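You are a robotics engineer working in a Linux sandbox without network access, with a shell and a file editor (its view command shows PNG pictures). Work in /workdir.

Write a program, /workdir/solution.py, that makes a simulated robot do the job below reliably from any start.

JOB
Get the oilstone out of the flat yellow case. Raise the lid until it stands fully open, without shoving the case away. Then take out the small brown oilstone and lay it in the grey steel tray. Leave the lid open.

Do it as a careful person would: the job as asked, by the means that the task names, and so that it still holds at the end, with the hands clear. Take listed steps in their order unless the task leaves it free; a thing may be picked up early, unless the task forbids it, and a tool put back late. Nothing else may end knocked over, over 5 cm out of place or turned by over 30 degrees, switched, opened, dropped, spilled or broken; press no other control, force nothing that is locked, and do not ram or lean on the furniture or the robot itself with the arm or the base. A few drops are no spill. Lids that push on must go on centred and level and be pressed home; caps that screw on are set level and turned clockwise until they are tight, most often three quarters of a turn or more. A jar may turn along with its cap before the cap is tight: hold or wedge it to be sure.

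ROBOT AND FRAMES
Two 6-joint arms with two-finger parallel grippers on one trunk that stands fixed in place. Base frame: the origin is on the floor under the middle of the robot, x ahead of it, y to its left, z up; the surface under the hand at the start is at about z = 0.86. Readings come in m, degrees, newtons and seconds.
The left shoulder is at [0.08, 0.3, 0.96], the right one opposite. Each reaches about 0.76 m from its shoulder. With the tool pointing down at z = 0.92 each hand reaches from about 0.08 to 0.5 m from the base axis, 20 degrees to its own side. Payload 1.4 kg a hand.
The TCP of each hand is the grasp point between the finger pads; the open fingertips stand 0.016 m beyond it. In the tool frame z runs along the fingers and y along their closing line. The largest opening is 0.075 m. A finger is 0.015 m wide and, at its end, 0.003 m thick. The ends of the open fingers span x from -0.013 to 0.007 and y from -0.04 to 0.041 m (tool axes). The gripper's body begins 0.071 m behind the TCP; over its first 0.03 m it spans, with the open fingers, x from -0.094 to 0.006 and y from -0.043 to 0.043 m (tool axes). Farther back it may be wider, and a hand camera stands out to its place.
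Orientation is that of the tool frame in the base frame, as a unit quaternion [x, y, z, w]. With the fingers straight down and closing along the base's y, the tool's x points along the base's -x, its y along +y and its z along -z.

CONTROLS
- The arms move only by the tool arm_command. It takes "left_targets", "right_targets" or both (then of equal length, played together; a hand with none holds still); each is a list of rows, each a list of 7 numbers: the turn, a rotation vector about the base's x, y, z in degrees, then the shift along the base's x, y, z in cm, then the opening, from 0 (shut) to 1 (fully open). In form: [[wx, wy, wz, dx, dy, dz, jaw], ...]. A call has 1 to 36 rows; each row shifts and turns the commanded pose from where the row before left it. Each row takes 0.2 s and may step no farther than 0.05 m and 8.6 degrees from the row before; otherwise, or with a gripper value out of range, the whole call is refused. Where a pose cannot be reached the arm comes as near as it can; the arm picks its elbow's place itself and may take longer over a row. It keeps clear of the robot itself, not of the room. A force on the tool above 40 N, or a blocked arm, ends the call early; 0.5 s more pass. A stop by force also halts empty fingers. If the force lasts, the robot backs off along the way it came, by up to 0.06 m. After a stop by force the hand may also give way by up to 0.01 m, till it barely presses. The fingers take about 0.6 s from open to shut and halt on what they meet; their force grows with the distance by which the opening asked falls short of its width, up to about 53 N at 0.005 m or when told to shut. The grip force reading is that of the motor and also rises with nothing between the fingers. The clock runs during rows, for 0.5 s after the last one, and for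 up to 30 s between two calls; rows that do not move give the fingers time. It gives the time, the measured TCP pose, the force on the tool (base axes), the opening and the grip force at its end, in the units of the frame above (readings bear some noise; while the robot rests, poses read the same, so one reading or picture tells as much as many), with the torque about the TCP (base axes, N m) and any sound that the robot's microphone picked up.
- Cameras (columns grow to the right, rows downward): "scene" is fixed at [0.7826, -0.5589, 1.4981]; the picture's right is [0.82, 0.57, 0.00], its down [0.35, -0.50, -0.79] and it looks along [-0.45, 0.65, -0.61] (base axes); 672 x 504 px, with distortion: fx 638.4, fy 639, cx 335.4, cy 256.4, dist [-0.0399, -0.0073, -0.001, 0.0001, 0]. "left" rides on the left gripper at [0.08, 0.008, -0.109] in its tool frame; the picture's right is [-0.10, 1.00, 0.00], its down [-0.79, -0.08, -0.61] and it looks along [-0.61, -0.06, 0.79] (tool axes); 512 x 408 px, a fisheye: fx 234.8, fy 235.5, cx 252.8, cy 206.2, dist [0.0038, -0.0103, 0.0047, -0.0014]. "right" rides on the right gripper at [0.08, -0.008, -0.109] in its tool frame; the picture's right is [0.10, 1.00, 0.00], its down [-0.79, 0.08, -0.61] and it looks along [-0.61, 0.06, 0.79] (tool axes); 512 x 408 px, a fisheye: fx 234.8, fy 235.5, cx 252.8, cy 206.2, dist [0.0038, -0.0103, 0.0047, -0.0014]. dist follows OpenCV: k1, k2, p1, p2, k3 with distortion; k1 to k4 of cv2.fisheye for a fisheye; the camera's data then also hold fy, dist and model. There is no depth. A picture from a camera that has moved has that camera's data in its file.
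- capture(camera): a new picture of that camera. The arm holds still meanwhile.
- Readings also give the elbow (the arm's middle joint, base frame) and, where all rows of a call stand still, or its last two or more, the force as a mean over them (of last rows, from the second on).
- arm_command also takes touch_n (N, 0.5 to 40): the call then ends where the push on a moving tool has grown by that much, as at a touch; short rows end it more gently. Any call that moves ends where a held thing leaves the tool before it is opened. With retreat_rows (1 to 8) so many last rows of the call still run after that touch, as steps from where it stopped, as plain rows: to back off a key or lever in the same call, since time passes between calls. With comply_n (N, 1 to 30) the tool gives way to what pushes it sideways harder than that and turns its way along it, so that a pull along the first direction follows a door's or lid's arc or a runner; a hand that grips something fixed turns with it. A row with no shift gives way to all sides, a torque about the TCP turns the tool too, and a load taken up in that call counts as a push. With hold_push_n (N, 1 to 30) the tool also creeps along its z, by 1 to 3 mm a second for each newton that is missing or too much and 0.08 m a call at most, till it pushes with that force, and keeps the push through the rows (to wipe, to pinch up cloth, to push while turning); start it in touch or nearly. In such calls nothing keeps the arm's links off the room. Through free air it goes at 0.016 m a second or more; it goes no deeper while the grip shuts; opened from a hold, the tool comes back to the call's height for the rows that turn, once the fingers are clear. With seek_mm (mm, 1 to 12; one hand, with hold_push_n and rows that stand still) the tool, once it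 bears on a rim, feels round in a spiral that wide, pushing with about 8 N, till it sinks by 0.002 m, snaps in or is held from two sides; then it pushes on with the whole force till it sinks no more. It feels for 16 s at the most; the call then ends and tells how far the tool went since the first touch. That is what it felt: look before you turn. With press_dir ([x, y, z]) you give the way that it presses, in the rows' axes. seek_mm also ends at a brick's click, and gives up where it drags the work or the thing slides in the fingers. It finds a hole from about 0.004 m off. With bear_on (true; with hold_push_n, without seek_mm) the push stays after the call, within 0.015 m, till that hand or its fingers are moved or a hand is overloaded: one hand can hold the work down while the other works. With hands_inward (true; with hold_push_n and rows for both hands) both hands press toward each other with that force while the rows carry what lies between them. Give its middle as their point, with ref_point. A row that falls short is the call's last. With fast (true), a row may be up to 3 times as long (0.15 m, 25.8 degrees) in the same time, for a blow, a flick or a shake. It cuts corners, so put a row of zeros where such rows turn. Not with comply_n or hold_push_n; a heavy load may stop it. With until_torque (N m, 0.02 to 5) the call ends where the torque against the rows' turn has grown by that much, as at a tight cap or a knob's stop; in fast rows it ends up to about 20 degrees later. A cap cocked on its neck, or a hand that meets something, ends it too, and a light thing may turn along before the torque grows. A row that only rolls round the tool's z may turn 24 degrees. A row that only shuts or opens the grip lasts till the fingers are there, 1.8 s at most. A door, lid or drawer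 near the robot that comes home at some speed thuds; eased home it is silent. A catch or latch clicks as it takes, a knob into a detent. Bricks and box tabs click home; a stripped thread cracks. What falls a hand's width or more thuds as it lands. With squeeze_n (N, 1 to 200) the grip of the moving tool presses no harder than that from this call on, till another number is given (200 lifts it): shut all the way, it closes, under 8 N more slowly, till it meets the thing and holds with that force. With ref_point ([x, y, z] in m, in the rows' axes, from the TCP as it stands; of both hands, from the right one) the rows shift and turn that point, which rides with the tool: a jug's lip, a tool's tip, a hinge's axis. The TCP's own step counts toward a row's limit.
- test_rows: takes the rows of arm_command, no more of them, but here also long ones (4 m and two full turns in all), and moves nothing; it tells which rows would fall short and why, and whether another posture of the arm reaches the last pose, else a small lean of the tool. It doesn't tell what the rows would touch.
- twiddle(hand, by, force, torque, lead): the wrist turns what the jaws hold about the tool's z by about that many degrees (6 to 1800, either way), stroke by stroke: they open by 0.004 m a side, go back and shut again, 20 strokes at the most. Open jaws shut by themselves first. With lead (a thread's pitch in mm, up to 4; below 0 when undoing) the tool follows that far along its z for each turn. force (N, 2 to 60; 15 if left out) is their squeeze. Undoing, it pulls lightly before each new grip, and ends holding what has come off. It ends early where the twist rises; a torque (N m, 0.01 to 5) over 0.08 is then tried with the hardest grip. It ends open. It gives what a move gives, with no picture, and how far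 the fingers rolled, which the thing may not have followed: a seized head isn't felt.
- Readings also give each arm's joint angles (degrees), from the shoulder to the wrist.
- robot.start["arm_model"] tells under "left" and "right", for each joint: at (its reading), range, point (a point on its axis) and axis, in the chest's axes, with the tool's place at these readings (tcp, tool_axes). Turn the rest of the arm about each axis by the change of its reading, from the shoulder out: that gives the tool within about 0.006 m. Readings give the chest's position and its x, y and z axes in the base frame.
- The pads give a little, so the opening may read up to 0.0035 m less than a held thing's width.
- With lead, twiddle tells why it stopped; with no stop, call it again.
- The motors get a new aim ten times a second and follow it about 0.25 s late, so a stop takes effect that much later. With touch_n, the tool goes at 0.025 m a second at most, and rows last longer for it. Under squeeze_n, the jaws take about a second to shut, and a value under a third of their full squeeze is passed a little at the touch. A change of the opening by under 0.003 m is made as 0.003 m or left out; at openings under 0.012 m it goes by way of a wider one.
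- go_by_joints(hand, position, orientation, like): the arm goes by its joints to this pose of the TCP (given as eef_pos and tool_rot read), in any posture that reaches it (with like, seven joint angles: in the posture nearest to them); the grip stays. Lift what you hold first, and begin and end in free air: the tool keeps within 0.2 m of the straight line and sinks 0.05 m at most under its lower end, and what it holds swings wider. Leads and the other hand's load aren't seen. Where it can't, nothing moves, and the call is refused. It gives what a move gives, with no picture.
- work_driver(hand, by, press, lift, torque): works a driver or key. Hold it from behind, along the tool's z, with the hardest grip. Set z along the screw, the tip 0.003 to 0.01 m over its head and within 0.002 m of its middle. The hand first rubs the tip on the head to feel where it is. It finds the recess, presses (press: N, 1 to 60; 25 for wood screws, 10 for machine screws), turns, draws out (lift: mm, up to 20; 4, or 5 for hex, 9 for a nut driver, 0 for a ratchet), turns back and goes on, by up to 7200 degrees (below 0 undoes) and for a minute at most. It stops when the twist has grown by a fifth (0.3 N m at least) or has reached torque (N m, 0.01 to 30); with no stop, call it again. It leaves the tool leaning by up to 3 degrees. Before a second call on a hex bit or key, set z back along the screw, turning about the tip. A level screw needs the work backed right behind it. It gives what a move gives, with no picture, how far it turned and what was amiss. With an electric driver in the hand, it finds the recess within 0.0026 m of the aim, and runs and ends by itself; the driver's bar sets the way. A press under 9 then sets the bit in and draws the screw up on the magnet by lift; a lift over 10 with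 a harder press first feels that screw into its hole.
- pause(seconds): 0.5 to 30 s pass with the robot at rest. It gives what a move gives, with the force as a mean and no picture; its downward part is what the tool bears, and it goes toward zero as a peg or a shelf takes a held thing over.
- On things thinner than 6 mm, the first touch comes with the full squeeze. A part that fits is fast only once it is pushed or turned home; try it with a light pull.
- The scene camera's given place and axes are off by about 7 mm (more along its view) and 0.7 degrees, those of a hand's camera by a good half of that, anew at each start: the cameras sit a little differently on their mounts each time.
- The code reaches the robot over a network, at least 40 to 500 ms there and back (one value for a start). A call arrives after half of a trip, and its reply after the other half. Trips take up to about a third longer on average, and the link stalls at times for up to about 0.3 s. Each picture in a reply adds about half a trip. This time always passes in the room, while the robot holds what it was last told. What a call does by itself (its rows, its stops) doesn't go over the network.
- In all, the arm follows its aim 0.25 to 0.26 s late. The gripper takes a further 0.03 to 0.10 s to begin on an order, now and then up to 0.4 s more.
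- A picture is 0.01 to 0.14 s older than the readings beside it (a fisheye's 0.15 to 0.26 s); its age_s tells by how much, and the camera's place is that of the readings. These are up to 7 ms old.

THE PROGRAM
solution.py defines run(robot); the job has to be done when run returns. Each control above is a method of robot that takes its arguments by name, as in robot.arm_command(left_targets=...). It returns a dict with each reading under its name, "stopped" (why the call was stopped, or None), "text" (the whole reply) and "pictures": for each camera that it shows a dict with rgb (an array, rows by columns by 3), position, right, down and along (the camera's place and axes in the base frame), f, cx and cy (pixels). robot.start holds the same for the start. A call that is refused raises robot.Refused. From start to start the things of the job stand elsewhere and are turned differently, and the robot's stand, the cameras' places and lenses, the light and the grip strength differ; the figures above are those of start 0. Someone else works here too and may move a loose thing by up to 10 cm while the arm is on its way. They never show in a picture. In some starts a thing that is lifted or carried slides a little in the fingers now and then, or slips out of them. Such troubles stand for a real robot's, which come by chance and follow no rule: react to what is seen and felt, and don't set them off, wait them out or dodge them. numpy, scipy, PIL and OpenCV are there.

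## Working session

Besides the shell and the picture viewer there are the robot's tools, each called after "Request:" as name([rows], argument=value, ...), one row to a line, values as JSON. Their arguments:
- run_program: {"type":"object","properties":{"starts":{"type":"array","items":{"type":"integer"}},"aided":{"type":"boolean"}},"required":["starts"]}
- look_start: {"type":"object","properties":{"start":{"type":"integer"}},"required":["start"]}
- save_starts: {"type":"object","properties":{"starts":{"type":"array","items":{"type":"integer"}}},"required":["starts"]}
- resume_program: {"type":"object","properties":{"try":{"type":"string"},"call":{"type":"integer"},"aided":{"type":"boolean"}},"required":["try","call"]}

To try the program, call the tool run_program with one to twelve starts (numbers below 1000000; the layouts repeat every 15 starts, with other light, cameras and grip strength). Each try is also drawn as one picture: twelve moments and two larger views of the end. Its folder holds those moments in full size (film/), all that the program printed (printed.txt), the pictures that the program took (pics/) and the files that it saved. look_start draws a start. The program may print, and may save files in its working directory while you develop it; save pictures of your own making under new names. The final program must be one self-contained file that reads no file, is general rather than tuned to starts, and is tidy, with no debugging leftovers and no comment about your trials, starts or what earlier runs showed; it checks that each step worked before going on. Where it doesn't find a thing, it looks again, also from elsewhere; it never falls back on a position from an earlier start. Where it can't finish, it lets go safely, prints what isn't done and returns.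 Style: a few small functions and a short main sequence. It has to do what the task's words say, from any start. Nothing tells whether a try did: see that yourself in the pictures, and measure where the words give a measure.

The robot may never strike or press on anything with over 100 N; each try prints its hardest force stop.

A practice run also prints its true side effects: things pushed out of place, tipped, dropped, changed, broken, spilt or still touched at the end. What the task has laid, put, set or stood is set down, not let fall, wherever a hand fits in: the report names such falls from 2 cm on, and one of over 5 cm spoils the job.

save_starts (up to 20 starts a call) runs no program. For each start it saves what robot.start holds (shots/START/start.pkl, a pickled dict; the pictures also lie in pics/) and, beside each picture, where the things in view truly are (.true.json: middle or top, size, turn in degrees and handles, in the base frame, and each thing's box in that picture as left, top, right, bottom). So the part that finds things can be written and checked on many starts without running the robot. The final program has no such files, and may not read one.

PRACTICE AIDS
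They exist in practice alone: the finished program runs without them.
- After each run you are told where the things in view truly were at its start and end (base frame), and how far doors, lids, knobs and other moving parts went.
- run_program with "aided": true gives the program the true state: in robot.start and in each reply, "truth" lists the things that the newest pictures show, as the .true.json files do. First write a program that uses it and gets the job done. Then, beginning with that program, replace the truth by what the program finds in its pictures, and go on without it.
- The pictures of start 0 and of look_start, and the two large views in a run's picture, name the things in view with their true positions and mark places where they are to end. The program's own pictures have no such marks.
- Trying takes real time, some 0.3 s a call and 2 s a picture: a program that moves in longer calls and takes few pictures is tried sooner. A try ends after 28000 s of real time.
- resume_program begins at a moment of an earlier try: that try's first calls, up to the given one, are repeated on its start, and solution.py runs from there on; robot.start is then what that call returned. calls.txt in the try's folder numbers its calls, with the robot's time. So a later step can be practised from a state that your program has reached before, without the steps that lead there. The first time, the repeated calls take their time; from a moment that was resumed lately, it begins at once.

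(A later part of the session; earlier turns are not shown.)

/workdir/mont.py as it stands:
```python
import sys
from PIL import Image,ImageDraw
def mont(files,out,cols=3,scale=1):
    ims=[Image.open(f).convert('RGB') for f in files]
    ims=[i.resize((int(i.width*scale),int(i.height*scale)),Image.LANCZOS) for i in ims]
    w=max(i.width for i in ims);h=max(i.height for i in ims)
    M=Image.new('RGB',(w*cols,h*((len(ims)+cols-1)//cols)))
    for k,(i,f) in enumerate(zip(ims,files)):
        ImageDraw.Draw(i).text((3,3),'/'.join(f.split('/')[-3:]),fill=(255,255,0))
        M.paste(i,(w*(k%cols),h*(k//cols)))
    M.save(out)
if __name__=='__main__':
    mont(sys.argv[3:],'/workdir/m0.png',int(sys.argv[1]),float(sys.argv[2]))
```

View /workdir/m0.png

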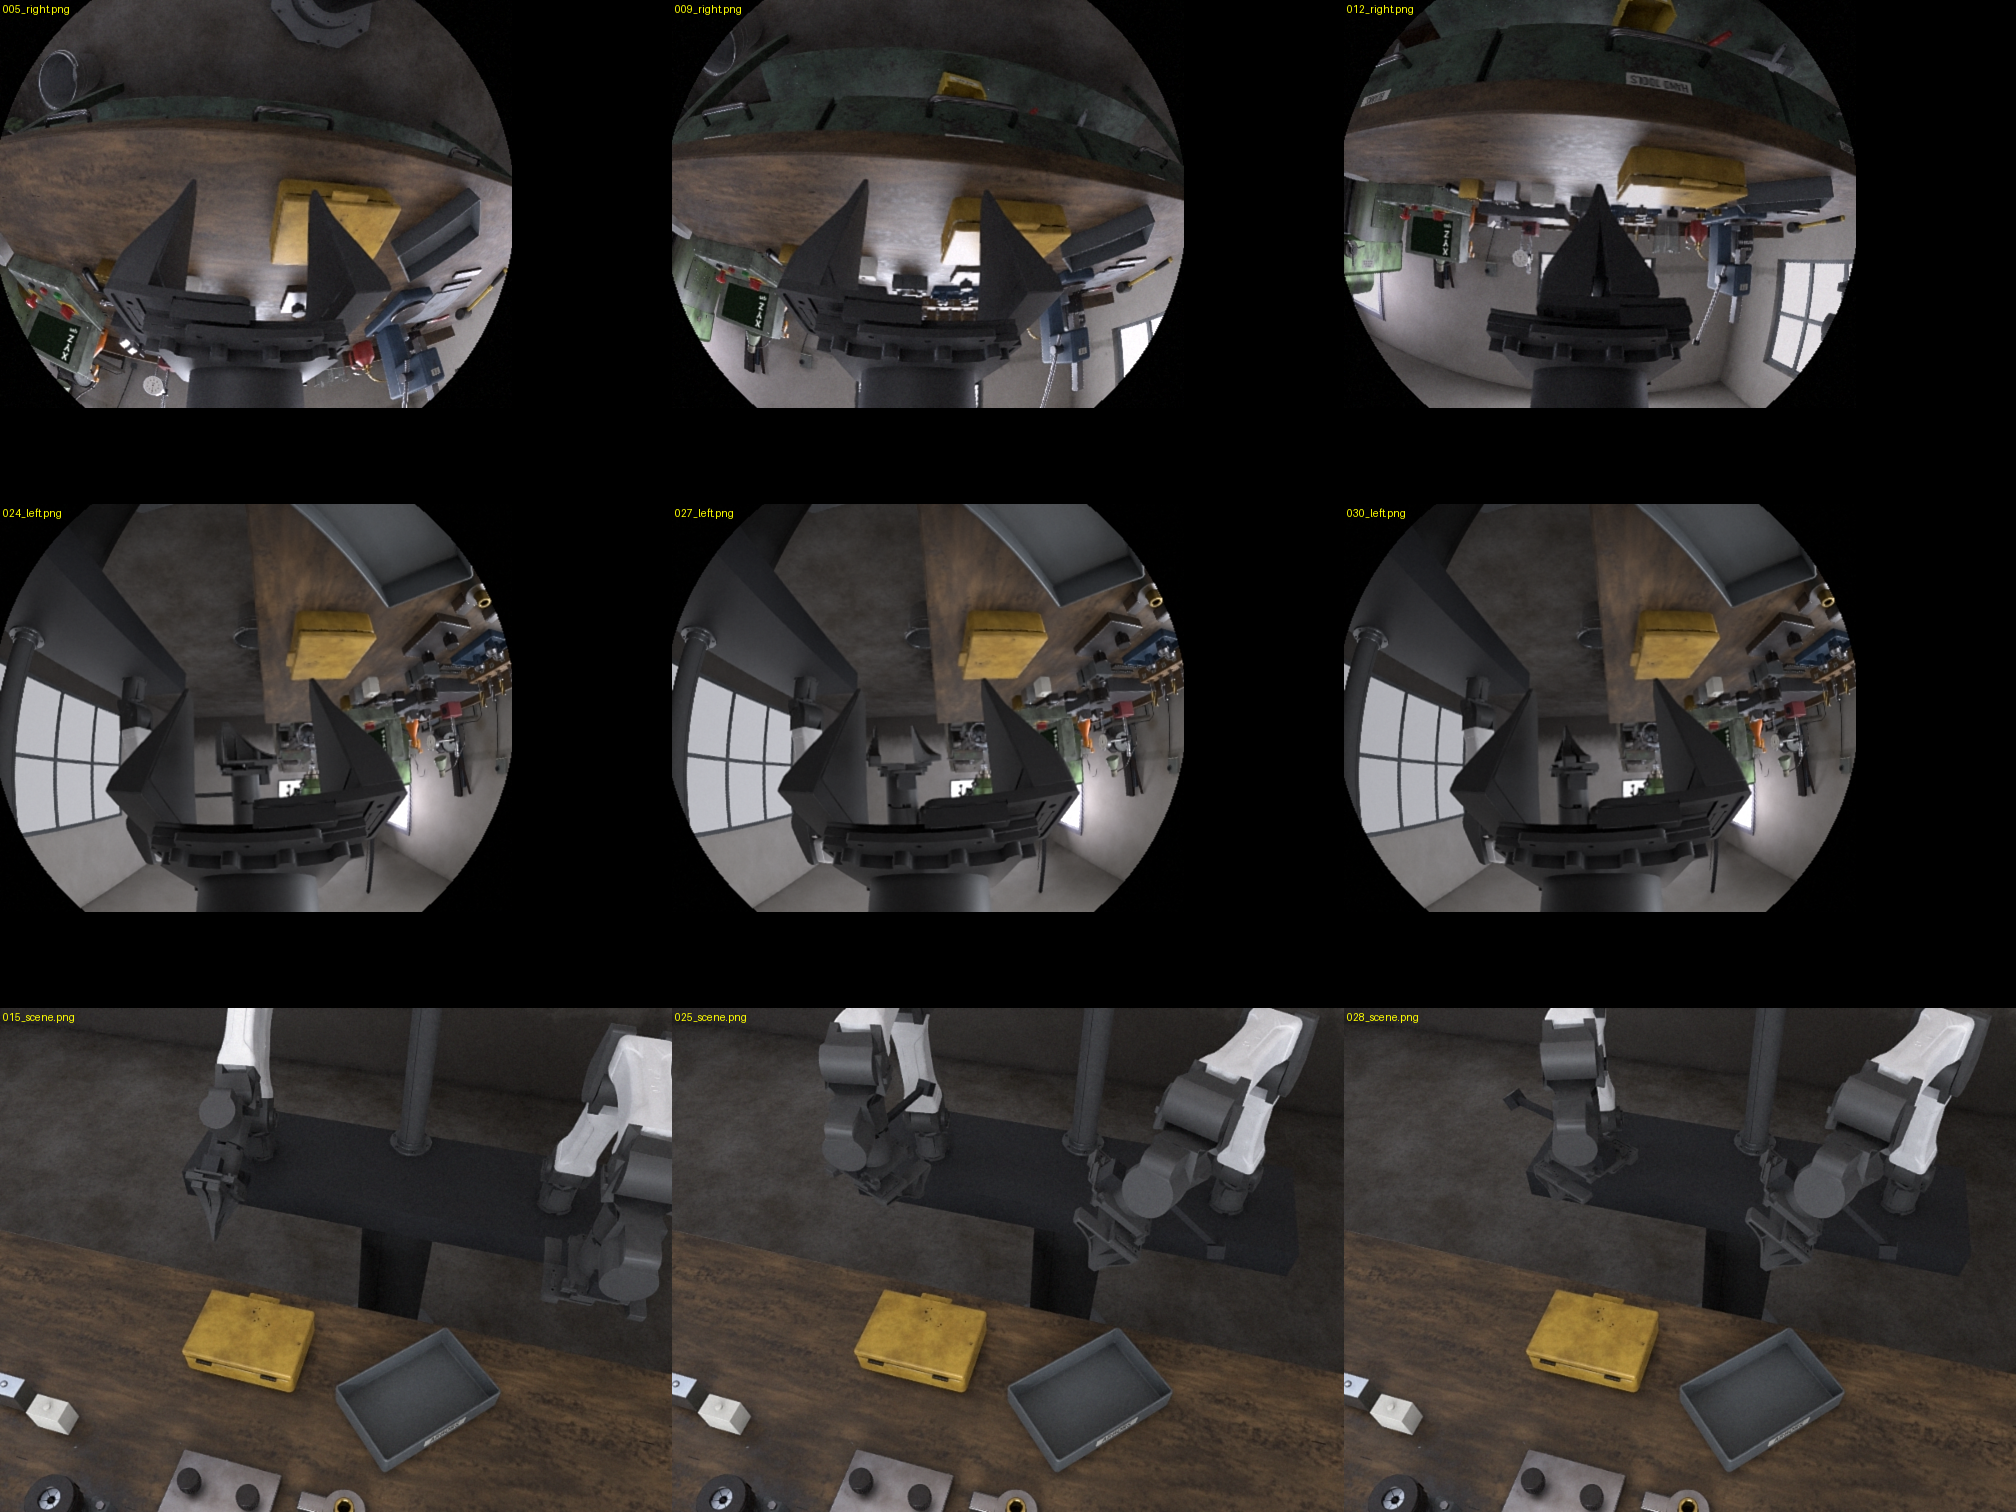

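```bash
cd /workdir; cat > base.py <<'E'
import numpy as np, cv2, pickle
from scipy.spatial.transform import Rotation as Rot
DOWN=np.diag([-1.,1,-1])
def rot(axis,deg): return Rot.from_euler(axis,deg,degrees=True).as_matrix()
def ori(yaw=0,pitch=0,roll=0):
    return rot('z',yaw)@rot('y',-pitch)@rot('z',roll)@DOWN
def ik(side,p,R):
    base=np.array([0.06,0.3 if side=='left' else -0.3,0.96])
    P=np.asarray(p)-0.044*R[:,0]-0.1663*R[:,2]-base
    a=np.arctan2(P[1],P[0]);rad=np.array([np.cos(a),np.sin(a),0]);n=np.array([-rad[1],rad[0],0])
    s=R[:,2]@n;l=R[:,2]-s*n;l/=np.linalg.norm(l)
    W=P-0.074*l;r=W@rad-0.02;h=W[2];D=np.hypot(r,h)
    A,B=0.264,0.2523
    bend=np.arccos(np.clip((D*D-A*A-B*B)/(2*A*B),-1,1))
    up=np.arctan2(h,r)+np.arctan2(B*np.sin(bend),A+B*np.cos(bend))
    wr=(up-bend)-np.arctan2(l[2],l@rad)
    x0=np.cross(n,l)
    roll=np.arctan2(np.cross(x0,R[:,0])@R[:,2],x0@R[:,0])
    return D,np.degrees([a,np.pi/2-up,bend,wr,np.arcsin(s),roll])+[0,0,13.75,-13.75,0,0]
def project(pic,P):
    P=np.asarray(P,float);Q=(P-pic['position'])@np.array([pic['right'],pic['down'],pic['along']]).T
    k=pic['dist']
    if pic['model']=='fisheye':
        r=np.hypot(Q[...,0],Q[...,1])+1e-12;t=np.arctan2(r,Q[...,2]);t2=t*t
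        s=t*(1+t2*(k[0]+t2*(k[1]+t2*(k[2]+t2*k[3]))))/r
        x,y=Q[...,0]*s,Q[...,1]*s
    else:
        a,b=Q[...,0]/Q[...,2],Q[...,1]/Q[...,2];r2=a*a+b*b;s=1+r2*(k[0]+r2*(k[1]+r2*k[4]))
        x=a*s+2*k[2]*a*b+k[3]*(r2+2*a*a);y=b*s+k[2]*(r2+2*b*b)+2*k[3]*a*b
    return np.stack([pic['f']*x+pic['cx'],pic['fy']*y+pic['cy']],-1)
E
python3 -c "
from base import *
np.set_printoptions(precision=2,suppress=True)
print(ik('right',[0.3796, -0.3005, 1.0126],Rot.from_quat([0.001, 1.0, 0.004, -0.005]).as_matrix()), [-0.3, 21.9, 0.0, 71.0, 87.7, 89.5, -0.2])
print(ik('left',[0.3983,0.083,1.049],ori(-90,40)),[23.2, 17.4, 0.0, 71.9, 72.1, 54.3, -60.4])
print(ik('right',[0.414,-0.277,1.013],ori(0,0,69)),[9.8, 23.4, 0.0, 68.5, 87.3, 89.9, -59.0])
for c in [(0.47,-0.25),(0.52,-0.15),(0.57,-0.2)]:
  print(c)
  for t in (30,45,60,75):
    print(' tab',t,ik('right',[c[0]-0.075,c[1],0.895],ori(0,t)),' top',ik('right',[c[0]+0.09,c[1],1.01],ori(0,t)))
  for yaw in (90,-90):
   for t in (-20,0,20,35):
    print(' stone',yaw,t,ik('right',[c[0],c[1],0.882],ori(yaw,t)))
"

```

```text
(np.float64(0.45303779478377326), array([-0.3 , 21.84, 71.09, 87.65,  0.46, -0.19])) [-0.3, 21.9, 0.0, 71.0, 87.7, 89.5, -0.2]
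(np.float64(0.45224668206093377), array([-23.03,  17.72,  71.45,  72.66, -36.27,  60.97])) [23.2, 17.4, 0.0, 71.9, 72.1, 54.3, -60.4]
(np.float64(0.4607039927065678), array([  9.83,  24.27,  67.43,  88.29,   0.  , -59.17])) [9.8, 23.4, 0.0, 68.5, 87.3, 89.9, -59.0]
(0.47, -0.25)
 tab 30 (np.float64(0.28949914716735653), array([  9.78,   1.17, 125.58,  23.61,  -4.87,   8.49]))  top (np.float64(0.48908324951381027), array([ 6.27, 36.79, 51.13, 62.22, -3.13,  5.44]))
 tab 45 (np.float64(0.22728537854357306), array([ 11.38,  -8.19, 141.57,   2.18,  -8.02,   8.1 ]))  top (np.float64(0.426287193125668), array([ 6.89, 20.42, 82.46, 32.32, -4.87,  4.89]))
 tab 60 (np.float64(0.16460306423118612), array([ 13.21, -12.41, 156.66, -23.57, -11.42,   6.69]))  top (np.float64(0.36314414911261744), array([  7.54,  10.96, 104.39,   4.87,  -6.52,   3.78]))
 tab 75 (np.float64(0.10881009274654727), array([ 15.07,  -3.62, 169.55, -60.42, -14.54,   3.99]))  top (np.float64(0.30510209037981106), array([  8.11,   7.47, 121.34, -23.67,  -7.83,   2.11]))
 stone 90 -20 (np.float64(0.4464876707129407), array([ 19.88,  42.78,  74.05,  70.22, -18.76, -68.96]))
 stone 90 0 (np.float64(0.4322635602845906), array([ 12.91,  35.63,  80.07,  64.29,   0.  , -77.09]))
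 stone 90 20 (np.float64(0.4236201761929567), array([  4.81,  32.77,  83.5 ,  61.98,  19.93, -84.89]))
 stone 90 35 (np.float64(0.42177807984740734), array([ -1.31,  33.76,  84.21,  62.93,  34.99, -91.59]))
 stone -90 -20 (np.float64(0.4190508597954995), array([-6.71, 36.08, 85.26, 61.1 , 19.86, 82.87]))
 stone -90 0 (np.float64(0.4224636481360847), array([ 0.84, 33.22, 83.95, 62.83,  0.  , 90.84]))
 stone -90 20 (np.float64(0.4330286840702328), array([  9.08,  35.13,  79.76,  68.4 , -19.74,  99.65]))
 stone -90 35 (np.float64(0.445765018402321), array([ 14.93,  39.92,  74.37,  75.93, -33.66, 108.03]))
(0.52, -0.15)
 tab 30 (np.float64(0.35805673432516133), array([ 23.81,  17.54, 105.96,  28.65, -11.64,  20.91]))  top (np.float64(0.5482740934006548), array([16.54, 59.2 , 13.75, 78.09, -8.19, 14.43]))
 tab 45 (np.float64(0.29899576154306845), array([ 26.68,   9.52, 123.02,   5.68, -18.51,  19.56]))  top (np.float64(0.4866921822861621), array([ 17.93,  39.73,  52.76,  43.94, -12.57,  12.89]))
 tab 60 (np.float64(0.24155037034207985), array([ 29.7 ,   6.59, 138.02, -20.99, -25.41,  15.92]))  top (np.float64(0.42570999576212015), array([ 19.31,  26.89,  82.69,  11.89, -16.65,   9.94]))
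 tab 75 (np.float64(0.19371906744206674), array([ 32.47,  12.4 , 149.75, -54.53, -31.23,   9.35]))  top (np.float64(0.37109590858755603), array([ 20.52,  22.35, 101.87, -18.26, -19.79,   5.53]))
 stone 90 -20 (np.float64(0.5329842961400737), array([ 28.35,  75.2 ,  13.75, 100.86, -17.52, -60.13]))
 stone 90 0 (np.float64(0.5059722061374358), array([ 22.87,  60.07,  36.71,  83.21,   0.  , -67.13]))
 stone 90 20 (np.float64(0.48159202609981966), array([ 16.29,  49.09,  56.02,  69.06,  19.16, -72.72]))
 stone 90 35 (np.float64(0.46608442978340514), array([ 11.15,  45.47,  64.72,  62.09,  34.25, -76.47]))
 stone -90 -20 (np.float64(0.4607823138184997), array([ 6.42, 46.52, 67.39, 63.76, 19.87, 96.83]))
 stone -90 0 (np.float64(0.4803072836619572), array([ 12.98,  49.24,  56.8 ,  73.96,   0.  , 102.98]))
 stone -90 20 (np.float64(0.5061872955809391), array([ 19.79,  59.66,  36.47,  90.89, -18.77, 110.95]))
 stone -90 35 (np.float64(0.5290797190655989), array([ 24.47,  73.02,  13.75, 109.41, -31.47, 119.06]))
(0.57, -0.2)
 tab 30 (np.float64(0.3839987159011878), array([14.38, 23.66, 97.67, 29.45, -7.13, 12.52]))  top (np.float64(0.5796468764767659), array([10.21, 61.07, 13.75, 75.57, -5.09,  8.87]))
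 tab 45 (np.float64(0.32193337936382965), array([ 16.01,  14.99, 116.64,   4.51, -11.25,  11.47]))  top (np.float64(0.5166805013098847), array([11.02, 60.87, 13.75, 60.91, -7.77,  7.84]))
 tab 60 (np.float64(0.2628982758555067), array([ 17.72,  11.69, 132.58, -23.05, -15.28,   9.08]))  top (np.float64(0.4553155698622587), array([ 11.82,  35.25,  70.03,  15.26, -10.22,   5.97]))
 tab 75 (np.float64(0.21544881655812245), array([ 19.29,  16.56, 144.49, -55.2 , -18.61,   5.18]))  top (np.float64(0.4015296571791758), array([ 12.51,  29.36,  91.67, -15.69, -12.08,   3.29]))
 stone 90 -20 (np.float64(0.5539450121210042), array([ 21.24,  75.73,  13.75,  98.04, -18.59, -67.53]))
 stone 90 0 (np.float64(0.5351445647971382), array([ 15.77,  72.35,  13.75,  93.9 ,   0.  , -74.23]))
 stone 90 20 (np.float64(0.5201559427479328), array([  9.4 ,  71.25,  13.75,  91.6 ,  19.72, -80.  ]))
 stone 90 35 (np.float64(0.5122706606375182), array([  4.56,  65.11,  28.08,  83.63,  34.87, -84.44]))
 stone -90 -20 (np.float64(0.5087641917216935), array([ 0.2 , 64.77, 33.36, 81.8 , 20.  , 90.21]))
 stone -90 0 (np.float64(0.5190902407871498), array([ 6.27, 71.78, 13.75, 94.47,  0.  , 96.27]))
 stone -90 20 (np.float64(0.535582135636988), array([ 12.76,  71.82,  13.75,  99.03, -19.49, 103.55]))
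 stone -90 35 (np.float64(0.551915228288599), array([ 17.35,  73.59,  13.75, 104.45, -33.19, 110.88]))
```

```bash
cd /workdir; cat > devarm.py <<'E'
LOG=[]
class Arm:
    def __init__(s,robot,side):
        s.r=robot;s.side=side;s.last=robot.start
        s.p=np.array(robot.start[side+'_eef_pos']);s.R=Rot.from_quat(robot.start[side+'_tool_rot']).as_matrix();s.jaw=min(1,robot.start[side+'_opening']/0.075)
    def go(s,p,R=None,jaw=None,step=0.03,**kw):
        R=s.R if R is None else R
        if jaw is not None: s.jaw=jaw
        d=np.array(p)-s.p;w=Rot.from_matrix(R@s.R.T).as_rotvec(degrees=True)
        n=int(max(1,np.ceil(np.linalg.norm(d)/step),np.ceil(np.linalg.norm(w)/7)))
        rows=[[*(w/n),*(d/n*100),s.jaw]]*n
        o=s.r.arm_command(**{s.side+'_targets':[list(map(float,r)) for r in rows]},**kw)
        s.p=np.array(p,float);s.R=R;s.last=o
        T={t['name']:t for t in o.get('truth',[]) if 'centre' in t}
        extra={k:v for k,v in o.items() if k not in s.r.start and 'allow' not in k}
        print(s.side,'cmd',np.round(p,4),'err',np.round((np.array(o[s.side+'_eef_pos'])-p)*1000,1),np.round(Rot.from_matrix(Rot.from_quat(o[s.side+'_tool_rot']).as_matrix()@R.T).as_rotvec(degrees=True),1),'F',o[s.side+'_ft_force'],o[s.side+'_opening'],o['stopped'],extra,'lid',T.get('electrode case lid',{}).get('now'),[T.get('yellow electrode case',{}).get(k) for k in ('centre','yaw','tilt')])
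        return o
E
cat > exp.py <<'E'
def run(robot):
    def cap(*cs):
        for c in cs:
            o=robot.capture(camera=c);o['state']=robot.pause(seconds=0.5) if 0 else dict(R.last);LOG.append(o)
    T={t['name']:t for t in robot.start['truth'] if 'centre' in t}
    c=np.array(T['yellow electrode case']['centre']);c[2]=0.86
    R=Arm(robot,'right');L=Arm(robot,'left')
    R.go([0.36,-0.3,1.0],ori(0,15))
    L.go([0.36,0.3,1.0],ori(0,15))
    L.go(c+[-0.08,0.22,0.12],ori(-70,30));cap('left','scene')
    R.go(c+[-0.04,0,0.14],ori(0,15));cap('right')
    R.go(c+[-0.11,0,0.07],ori(0,45));cap('right')
    R.go(c+[-0.11,0,0.045],ori(0,50),0);cap('right','left')
    R.go(c+[-0.078,0,0.04],step=0.005);cap('right','left')
    piv=c+[0.062,0,0.037]
    for a in range(0,111,10):
        u=np.array([-np.cos(np.radians(a)),0,np.sin(np.radians(a))])
        tip=piv+u*(0.126 if a<10 else 0.120 if a<20 else 0.112)
        O=ori(0,50+a/10)
        R.go(tip-0.016*O[:,2],O,step=0.007)
        if a%20==10: cap('right','left')
    R.go(c+[-0.04,0,0.14],ori(0,15));cap('right','left','scene')
    R.go(c+[-0.03,0,0.09],rot('y',-10)@ori(-90,0),1);cap('right','left','scene')
    pickle.dump(LOG,open('log.pkl','wb'))
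E
cat base.py devarm.py exp.py > solution.py
```

```text
(no output)
```

Request:
run_program(starts=[1], aided=true)

```text
start 1: the program ran to its end; ended at 43 s after 47 calls; force stops 0; side effects: none; picture: runs/003_start1/film.png
truly, at the start (base frame, m): electrode case lid middle [0.519, -0.15, 0.904], turned to -0.0 degrees (shut 0.0, open 110.0); oilstone middle [0.52, -0.15, 0.875], turned -90.0 degrees; arbor tray top [0.546, 0.112, 0.864], turned 136.0 degrees; yellow electrode case middle [0.52, -0.15, 0.878], turned -90.0 degrees; arbor tray middle [0.546, 0.112, 0.88], turned 136.0 degrees; left bench drawer middle [0.58, 0.28, 0.71], slid to 0.0 (shut 0.0, open 0.36); middle bench drawer middle [0.58, -0.2, 0.71], slid to 0.0 (shut 0.0, open 0.36); bright burr middle [0.71, 0.341, 0.866], slid to -0.0 (shut 0.0, open 0.003); nylon blank middle [0.71, -0.38, 0.882], turned -90.0 degrees; nylon pip middle [0.71, -0.38, 0.904], slid to -0.0 (shut 0.0, open 0.005); steel flat middle [0.71, 0.42, 0.866], turned -90.0 degrees; aluminium blank middle [0.695, -0.46, 0.882], turned -90.0 degrees; aluminium pip middle [0.695, -0.46, 0.904], slid to -0.0 (shut 0.0, open 0.005); dull burr middle [0.77, 0.341, 0.866], slid to 0.0 (shut 0.0, open 0.003); knurled nut middle [0.75, -0.15, 0.898], turned -90.0 degrees; brass blank middle [0.69, -0.55, 0.882], turned -90.0 degrees
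truly, at the end (base frame, m): electrode case lid middle [0.62, -0.148, 0.959], turned to 98.8 degrees (shut 0.0, open 110.0); oilstone middle [0.541, -0.148, 0.875], turned -90.0 degrees; arbor tray top [0.546, 0.112, 0.864], turned 136.0 degrees; yellow electrode case middle [0.541, -0.148, 0.878], turned -90.0 degrees; arbor tray middle [0.546, 0.112, 0.88], turned 136.0 degrees; knurled nut middle [0.75, -0.15, 0.898], turned -90.0 degrees; fixture plate middle [0.75, -0.11, 0.882], turned -90.0 degrees; knurled nut middle [0.75, -0.07, 0.898], turned -90.0 degrees; front bush middle [0.73, 0.05, 0.886], slid to 0.0 (shut 0.0, open 0.016); steel link middle [0.73, 0.034, 0.871], turned -90.0 degrees; nylon pip middle [0.71, -0.38, 0.904], slid to -0.0 (shut 0.0, open 0.005); nylon blank middle [0.71, -0.38, 0.882], turned -90.0 degrees; collet nut middle [0.83, -0.28, 0.942], turned -90.0 degrees; collet middle [0.83, -0.28, 0.932], turned -70.0 degrees; collet chuck middle [0.83, -0.28, 0.902], turned -90.0 degrees; aluminium pip middle [0.695, -0.46, 0.904], slid to -0.0 (shut 0.0, open 0.005)
truly, parts that move: electrode case lid turns from 0 (shut) to 110 (open) degrees: -0 at the start, -0 to 98.8 on the way, 98.8 at the end; left bench drawer slides from 0 (shut) to 360 (open) mm: 0 at the start, 0 to 0 on the way, 0 at the end; middle bench drawer slides from 0 (shut) to 360 (open) mm: 0 at the start, 0 to 0 on the way, 0 at the end; bright burr slides from 0 (shut) to 3 (open) mm: -0 at the start, -0 to -0 on the way, -0 at the end; nylon pip slides from 0 (shut) to 5 (open) mm: -0 at the start, -0 to -0 on the way, -0 at the end; aluminium pip slides from 0 (shut) to 5 (open) mm: -0 at the start, -0 to -0 on the way, -0 at the end; dull burr slides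 from 0 (shut) to 3 (open) mm: 0 at the start, 0 to 0 on the way, 0 at the end; front bush slides from 0 (shut) to 16 (open) mm: 0 at the start, 0 to 0 on the way, 0 at the end
 0.93] err [ 1.3  0.8 -1.2] [0.2 0.6 0.2] F [5.0, 3.1, 0.5] 0.0749 None {} lid -0.0 [[0.52, -0.15, 0.878], -90.0, 0]
right cmd [ 0.41  -0.15   0.905] err [1.2 0.2 1.3] [0.5 0.1 0.3] F [2.5, 0.7, 0.9] 0.0 None {} lid -0.0 [[0.52, -0.15, 0.878], -90.0, 0]
right cmd [ 0.442 -0.15   0.9  ] err [-5.2 -1.5 -1.1] [-0.4  0.5  0.2] F [-6.6, -2.1, -0.1] 0.0 None {} lid -0.0 [[0.523, -0.15, 0.878], -90.0, 0]
right cmd [ 0.4437 -0.15    0.9073] err [-7.  -1.7 -6.6] [-0.3  1.1  0.5] F [-3.6, 0.3, -2.0] 0.0 None {} lid 0.2 [[0.523, -0.15, 0.878], -90.0, 0]
right cmd [ 0.4514 -0.15    0.9279] err [-13.   -1.5 -17.6] [-1.3  3.5  0.5] F [-3.0, 0.2, -4.0] 0.0 None {} lid 4.1 [[0.524, -0.149, 0.878], -90.0, 0]
right cmd [ 0.4641 -0.15    0.9452] err [-10.1  -1.3 -13.3] [-0.9  2.7  0.3] F [-4.3, -1.4, -3.2] 0.0 None {} lid 13.2 [[0.535, -0.149, 0.878], -90.0, 0]
right cmd [ 0.4722 -0.15    0.9626] err [ -8.9  -0.8 -12.6] [-1.3  2.6  0.5] F [2.0, 2.1, 0.0] 0.0 None {} lid 21.1 [[0.539, -0.148, 0.878], -90.0, 0]
right cmd [ 0.4833 -0.15    0.9784] err [-6.6 -0.4 -6.6] [-0.6  1.5  0.1] F [-5.2, -1.6, -2.1] 0.0 None {} lid 31.8 [[0.541, -0.148, 0.878], -90.0, 0]
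right cmd [ 0.4969 -0.15    0.992 ] err [-5.5 -0.6 -1.8] [-0.3  0.6 -0. ] F [-4.5, -1.8, -0.8] 0.0 None {} lid 41.8 [[0.541, -0.148, 0.878], -90.0, 0]
right cmd [ 0.5127 -0.15    1.0029] err [-4.  -0.7  2.3] [ 0.1  0.1 -0.2] F [-5.2, -1.3, -1.6] 0.0 None {} lid 51.8 [[0.541, -0.148, 0.878], -90.0, 0]
right cmd [ 0.5303 -0.15    1.011 ] err [-4.   0.3  1.4] [ 0.  -0.1  0. ] F [-7.9, -1.8, -3.0] 0.0 None {} lid 60.1 [[0.541, -0.148, 0.878], -90.0, 0]
right cmd [ 0.549  -0.15    1.0158] err [-4.5  0.1 -2.3] [-0.2  0.6 -0.1] F [-6.7, -2.0, -2.8] 0.0 None {} lid 68.3 [[0.541, -0.148, 0.878], -90.0, 0]
right cmd [ 0.5683 -0.15    1.0172] err [-4.7 -0.6  0.3] [-0.3  0.4 -0. ] F [-3.3, -0.5, -0.5] 0.0 None {} lid 78.3 [[0.541, -0.148, 0.878], -90.0, 0]
right cmd [ 0.5876 -0.15    1.0153] err [-4.9 -0.4  1.3] [0.  0.4 0. ] F [-2.2, -1.4, 1.3] 0.0 None {} lid 88.3 [[0.541, -0.148, 0.878], -90.0, 0]
right cmd [ 0.6063 -0.15    1.01  ] err [-5.5 -1.   1. ] [-0.1  0.6 -0.2] F [-9.4, -2.6, -1.5] 0.0 None {} lid 98.4 [[0.541, -0.148, 0.878], -90.0, 0]
right cmd [ 0.48 -0.15  1.  ] err [-0.6 -1.1  4.5] [-0.2 -0.6 -0. ] F [-6.1, -1.6, -1.4] 0.0 None {} lid 98.8 [[0.541, -0.148, 0.878], -90.0, 0]
right cmd [ 0.49 -0.15  0.95] err [ 0.  -0.6 -3.8] [-0.6  0.5  0.7] F [6.8, 1.3, 1.7] 0.0749 None {} lid 98.8 [[0.541, -0.148, 0.878], -90.0, 0]
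```

```bash
cd /workdir/runs/003_start1/pics; ls *.png | tr '\n' ' '; python3 /workdir/mont.py 4 1 $(ls *_right.png | tail -n +2) $(ls *_left.png | sed -n '4p;5p;8p;11p')
```

```text
000_left.png 000_right.png 000_scene.png 005_left.png 006_scene.png 008_right.png 010_right.png 013_right.png 014_left.png 016_right.png 017_left.png 021_right.png 022_left.png 025_right.png 026_left.png 030_right.png 031_left.png 034_right.png 035_left.png 039_right.png 040_left.png 043_right.png 044_left.png 047_right.png 048_left.png 049_scene.png 051_right.png 052_left.png 053_scene.png 
```

View /workdir/m0.png

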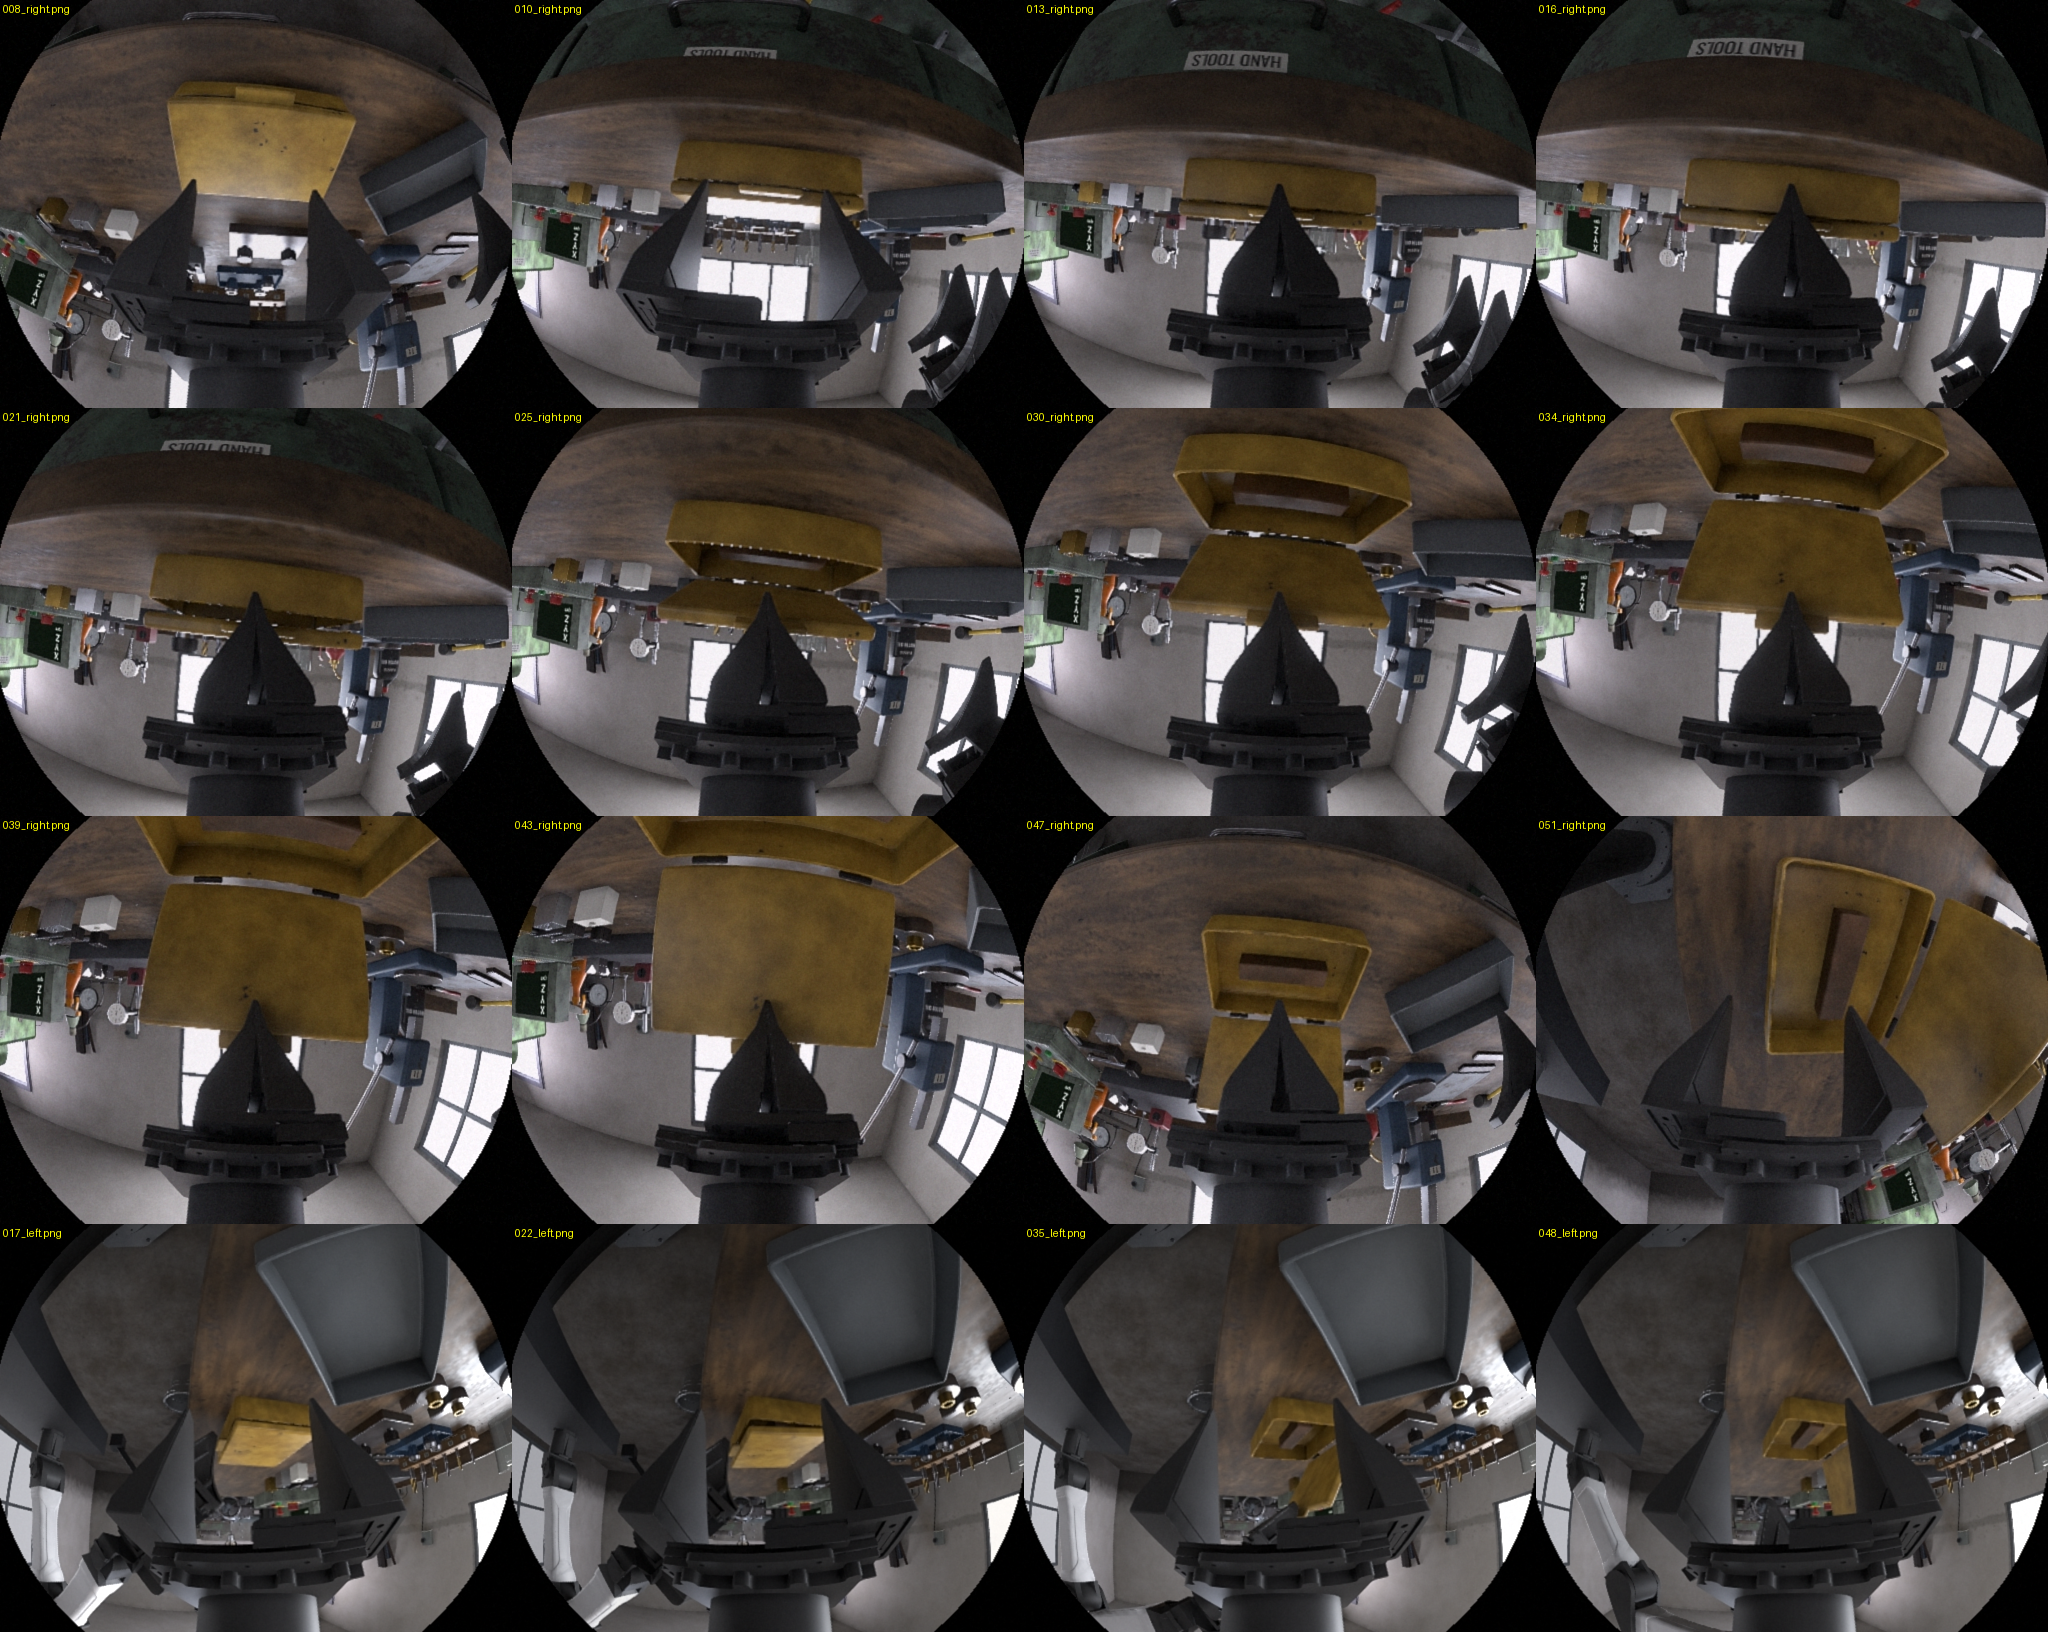

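```bash
cd /workdir; cat > vis.py <<'E'
import json,numpy as np,cv2
from PIL import Image
def load(f):
    f=f.replace('.png','')
    p=json.load(open(f+'.json'));p={k:(np.array(v,float) if isinstance(v,list) else v) for k,v in p.items()}
    p['rgb']=np.array(Image.open(f+'.png').convert('RGB'));return p
def crop(f,box,s,g=1.0):
    a=np.array(Image.open(f).convert('RGB').crop(box).resize(((box[2]-box[0])*s,(box[3]-box[1])*s),Image.BICUBIC))
    return (255*(a/255.)**g).astype(np.uint8)
def tile(ims,cols,out='/workdir/m0.png'):
    h=max(i.shape[0] for i in ims);w=max(i.shape[1] for i in ims)
    M=np.zeros((h*((len(ims)+cols-1)//cols),w*cols,3),np.uint8)
    for k,i in enumerate(ims):
        if i.ndim==2:i=np.dstack([i]*3)
        M[h*(k//cols):h*(k//cols)+i.shape[0],w*(k%cols):w*(k%cols)+i.shape[1]]=i
    Image.fromarray(M).save(out)
E
python3 -c "
from vis import *
d='runs/003_start1/pics/'
tile([crop(d+'008_right.png',(150,70,370,220),4,.7),crop(d+'010_right.png',(150,110,370,260),4,.7),crop(d+'013_right.png',(150,130,370,280),4,.7),crop(d+'014_left.png',(200,160,346,260),6,.7),crop(d+'047_right.png',(150,85,370,235),4,.7),crop(d+'049_scene.png',(150,280,370,430),4,.7)],2)
"
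```

```text
(no output)
```

View /workdir/m0.png

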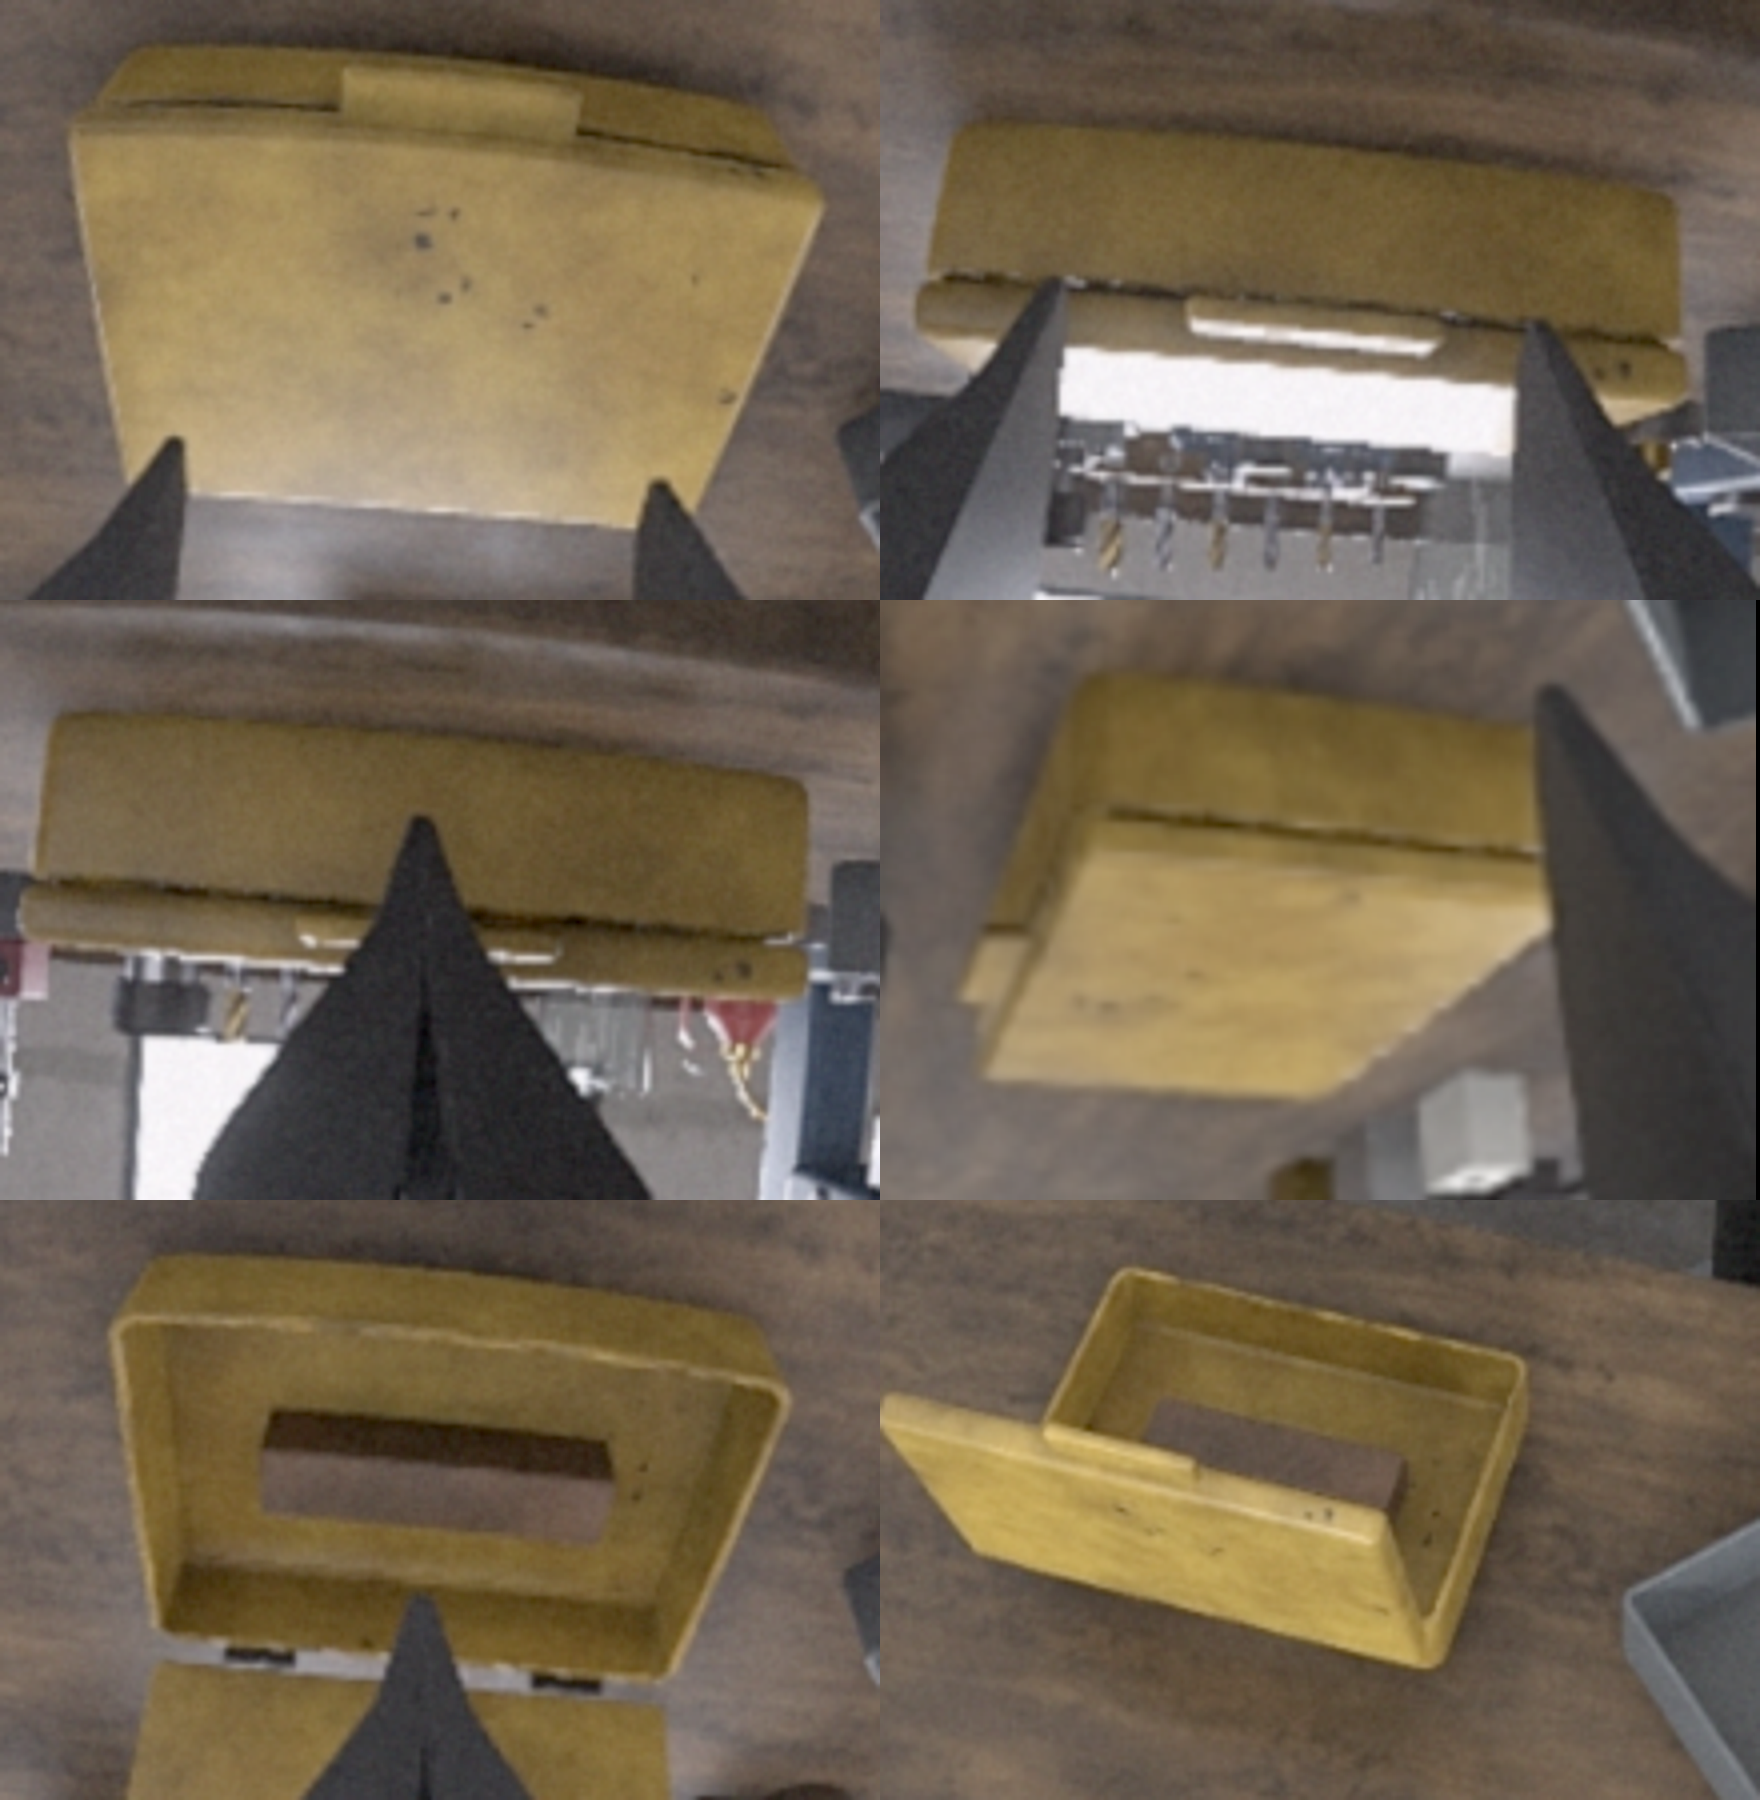

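```bash
cd /workdir; cat > exp.py <<'E'
def run(robot):
    def cap(tag,*cs):
        for c in cs:
            o=robot.capture(camera=c);o['tag']=tag;o['state']={**R.last} if c!='left' else {**L.last};o['state'].pop('pictures',0);LOG.append(o)
    T={t['name']:t for t in robot.start['truth'] if 'centre' in t}
    R=Arm(robot,'right');L=Arm(robot,'left')
    for A,s in ((R,-1),(L,1)):
        A.go(A.p+[0,0,0.08])
        A.go([0.32,0.3*s,1.08],ori(-15*s,25))
    cap('survey','scene','right','left')
    for o in LOG: T.update({t['name']:t for t in o['truth'] if 'centre' in t})
    c=np.array(T['yellow electrode case']['centre']);c[2]=0.86
    t=np.array(T['arbor tray']['centre']);t[2]=0.86
    R.go(c+[-0.04,0,0.13],ori(0,25));cap('over','right')
    R.go(c+[-0.07,0,0.16],ori(0,60,-90));cap('hookhigh','right')
    R.go(c+[-0.10,0,0.075],ori(0,60,-90));cap('hooklow','right')
    R.go(c+[-0.07,0,0.16],ori(0,60,-90))
    R.go(c+[-0.07,0,0.16],ori(0,60,0))
    R.go(c+[-0.07,0,0.16],ori(0,60,90));cap('hookhigh2','right')
    R.go(c+[-0.10,0,0.075],ori(0,60,90));cap('hooklow2','right')
    R.go(c+[-0.07,0,0.16],ori(0,60,90))
    R.go([0.32,-0.3,1.08],ori(15,25))
    a=np.degrees(np.arctan2(t[1]-0.3,t[0]-0.06))
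    L.go(t+[-0.02,0,0.13],ori(a,35));cap('tray','left')
    L.go(t+[-0.01,0,0.08],ori(a,30),0.33);cap('traylow','left','scene')
    pickle.dump(LOG,open('log.pkl','wb'))
    print('\n'*1500)
E
cat base.py devarm.py exp.py > solution.py
```

```text
(no output)
```

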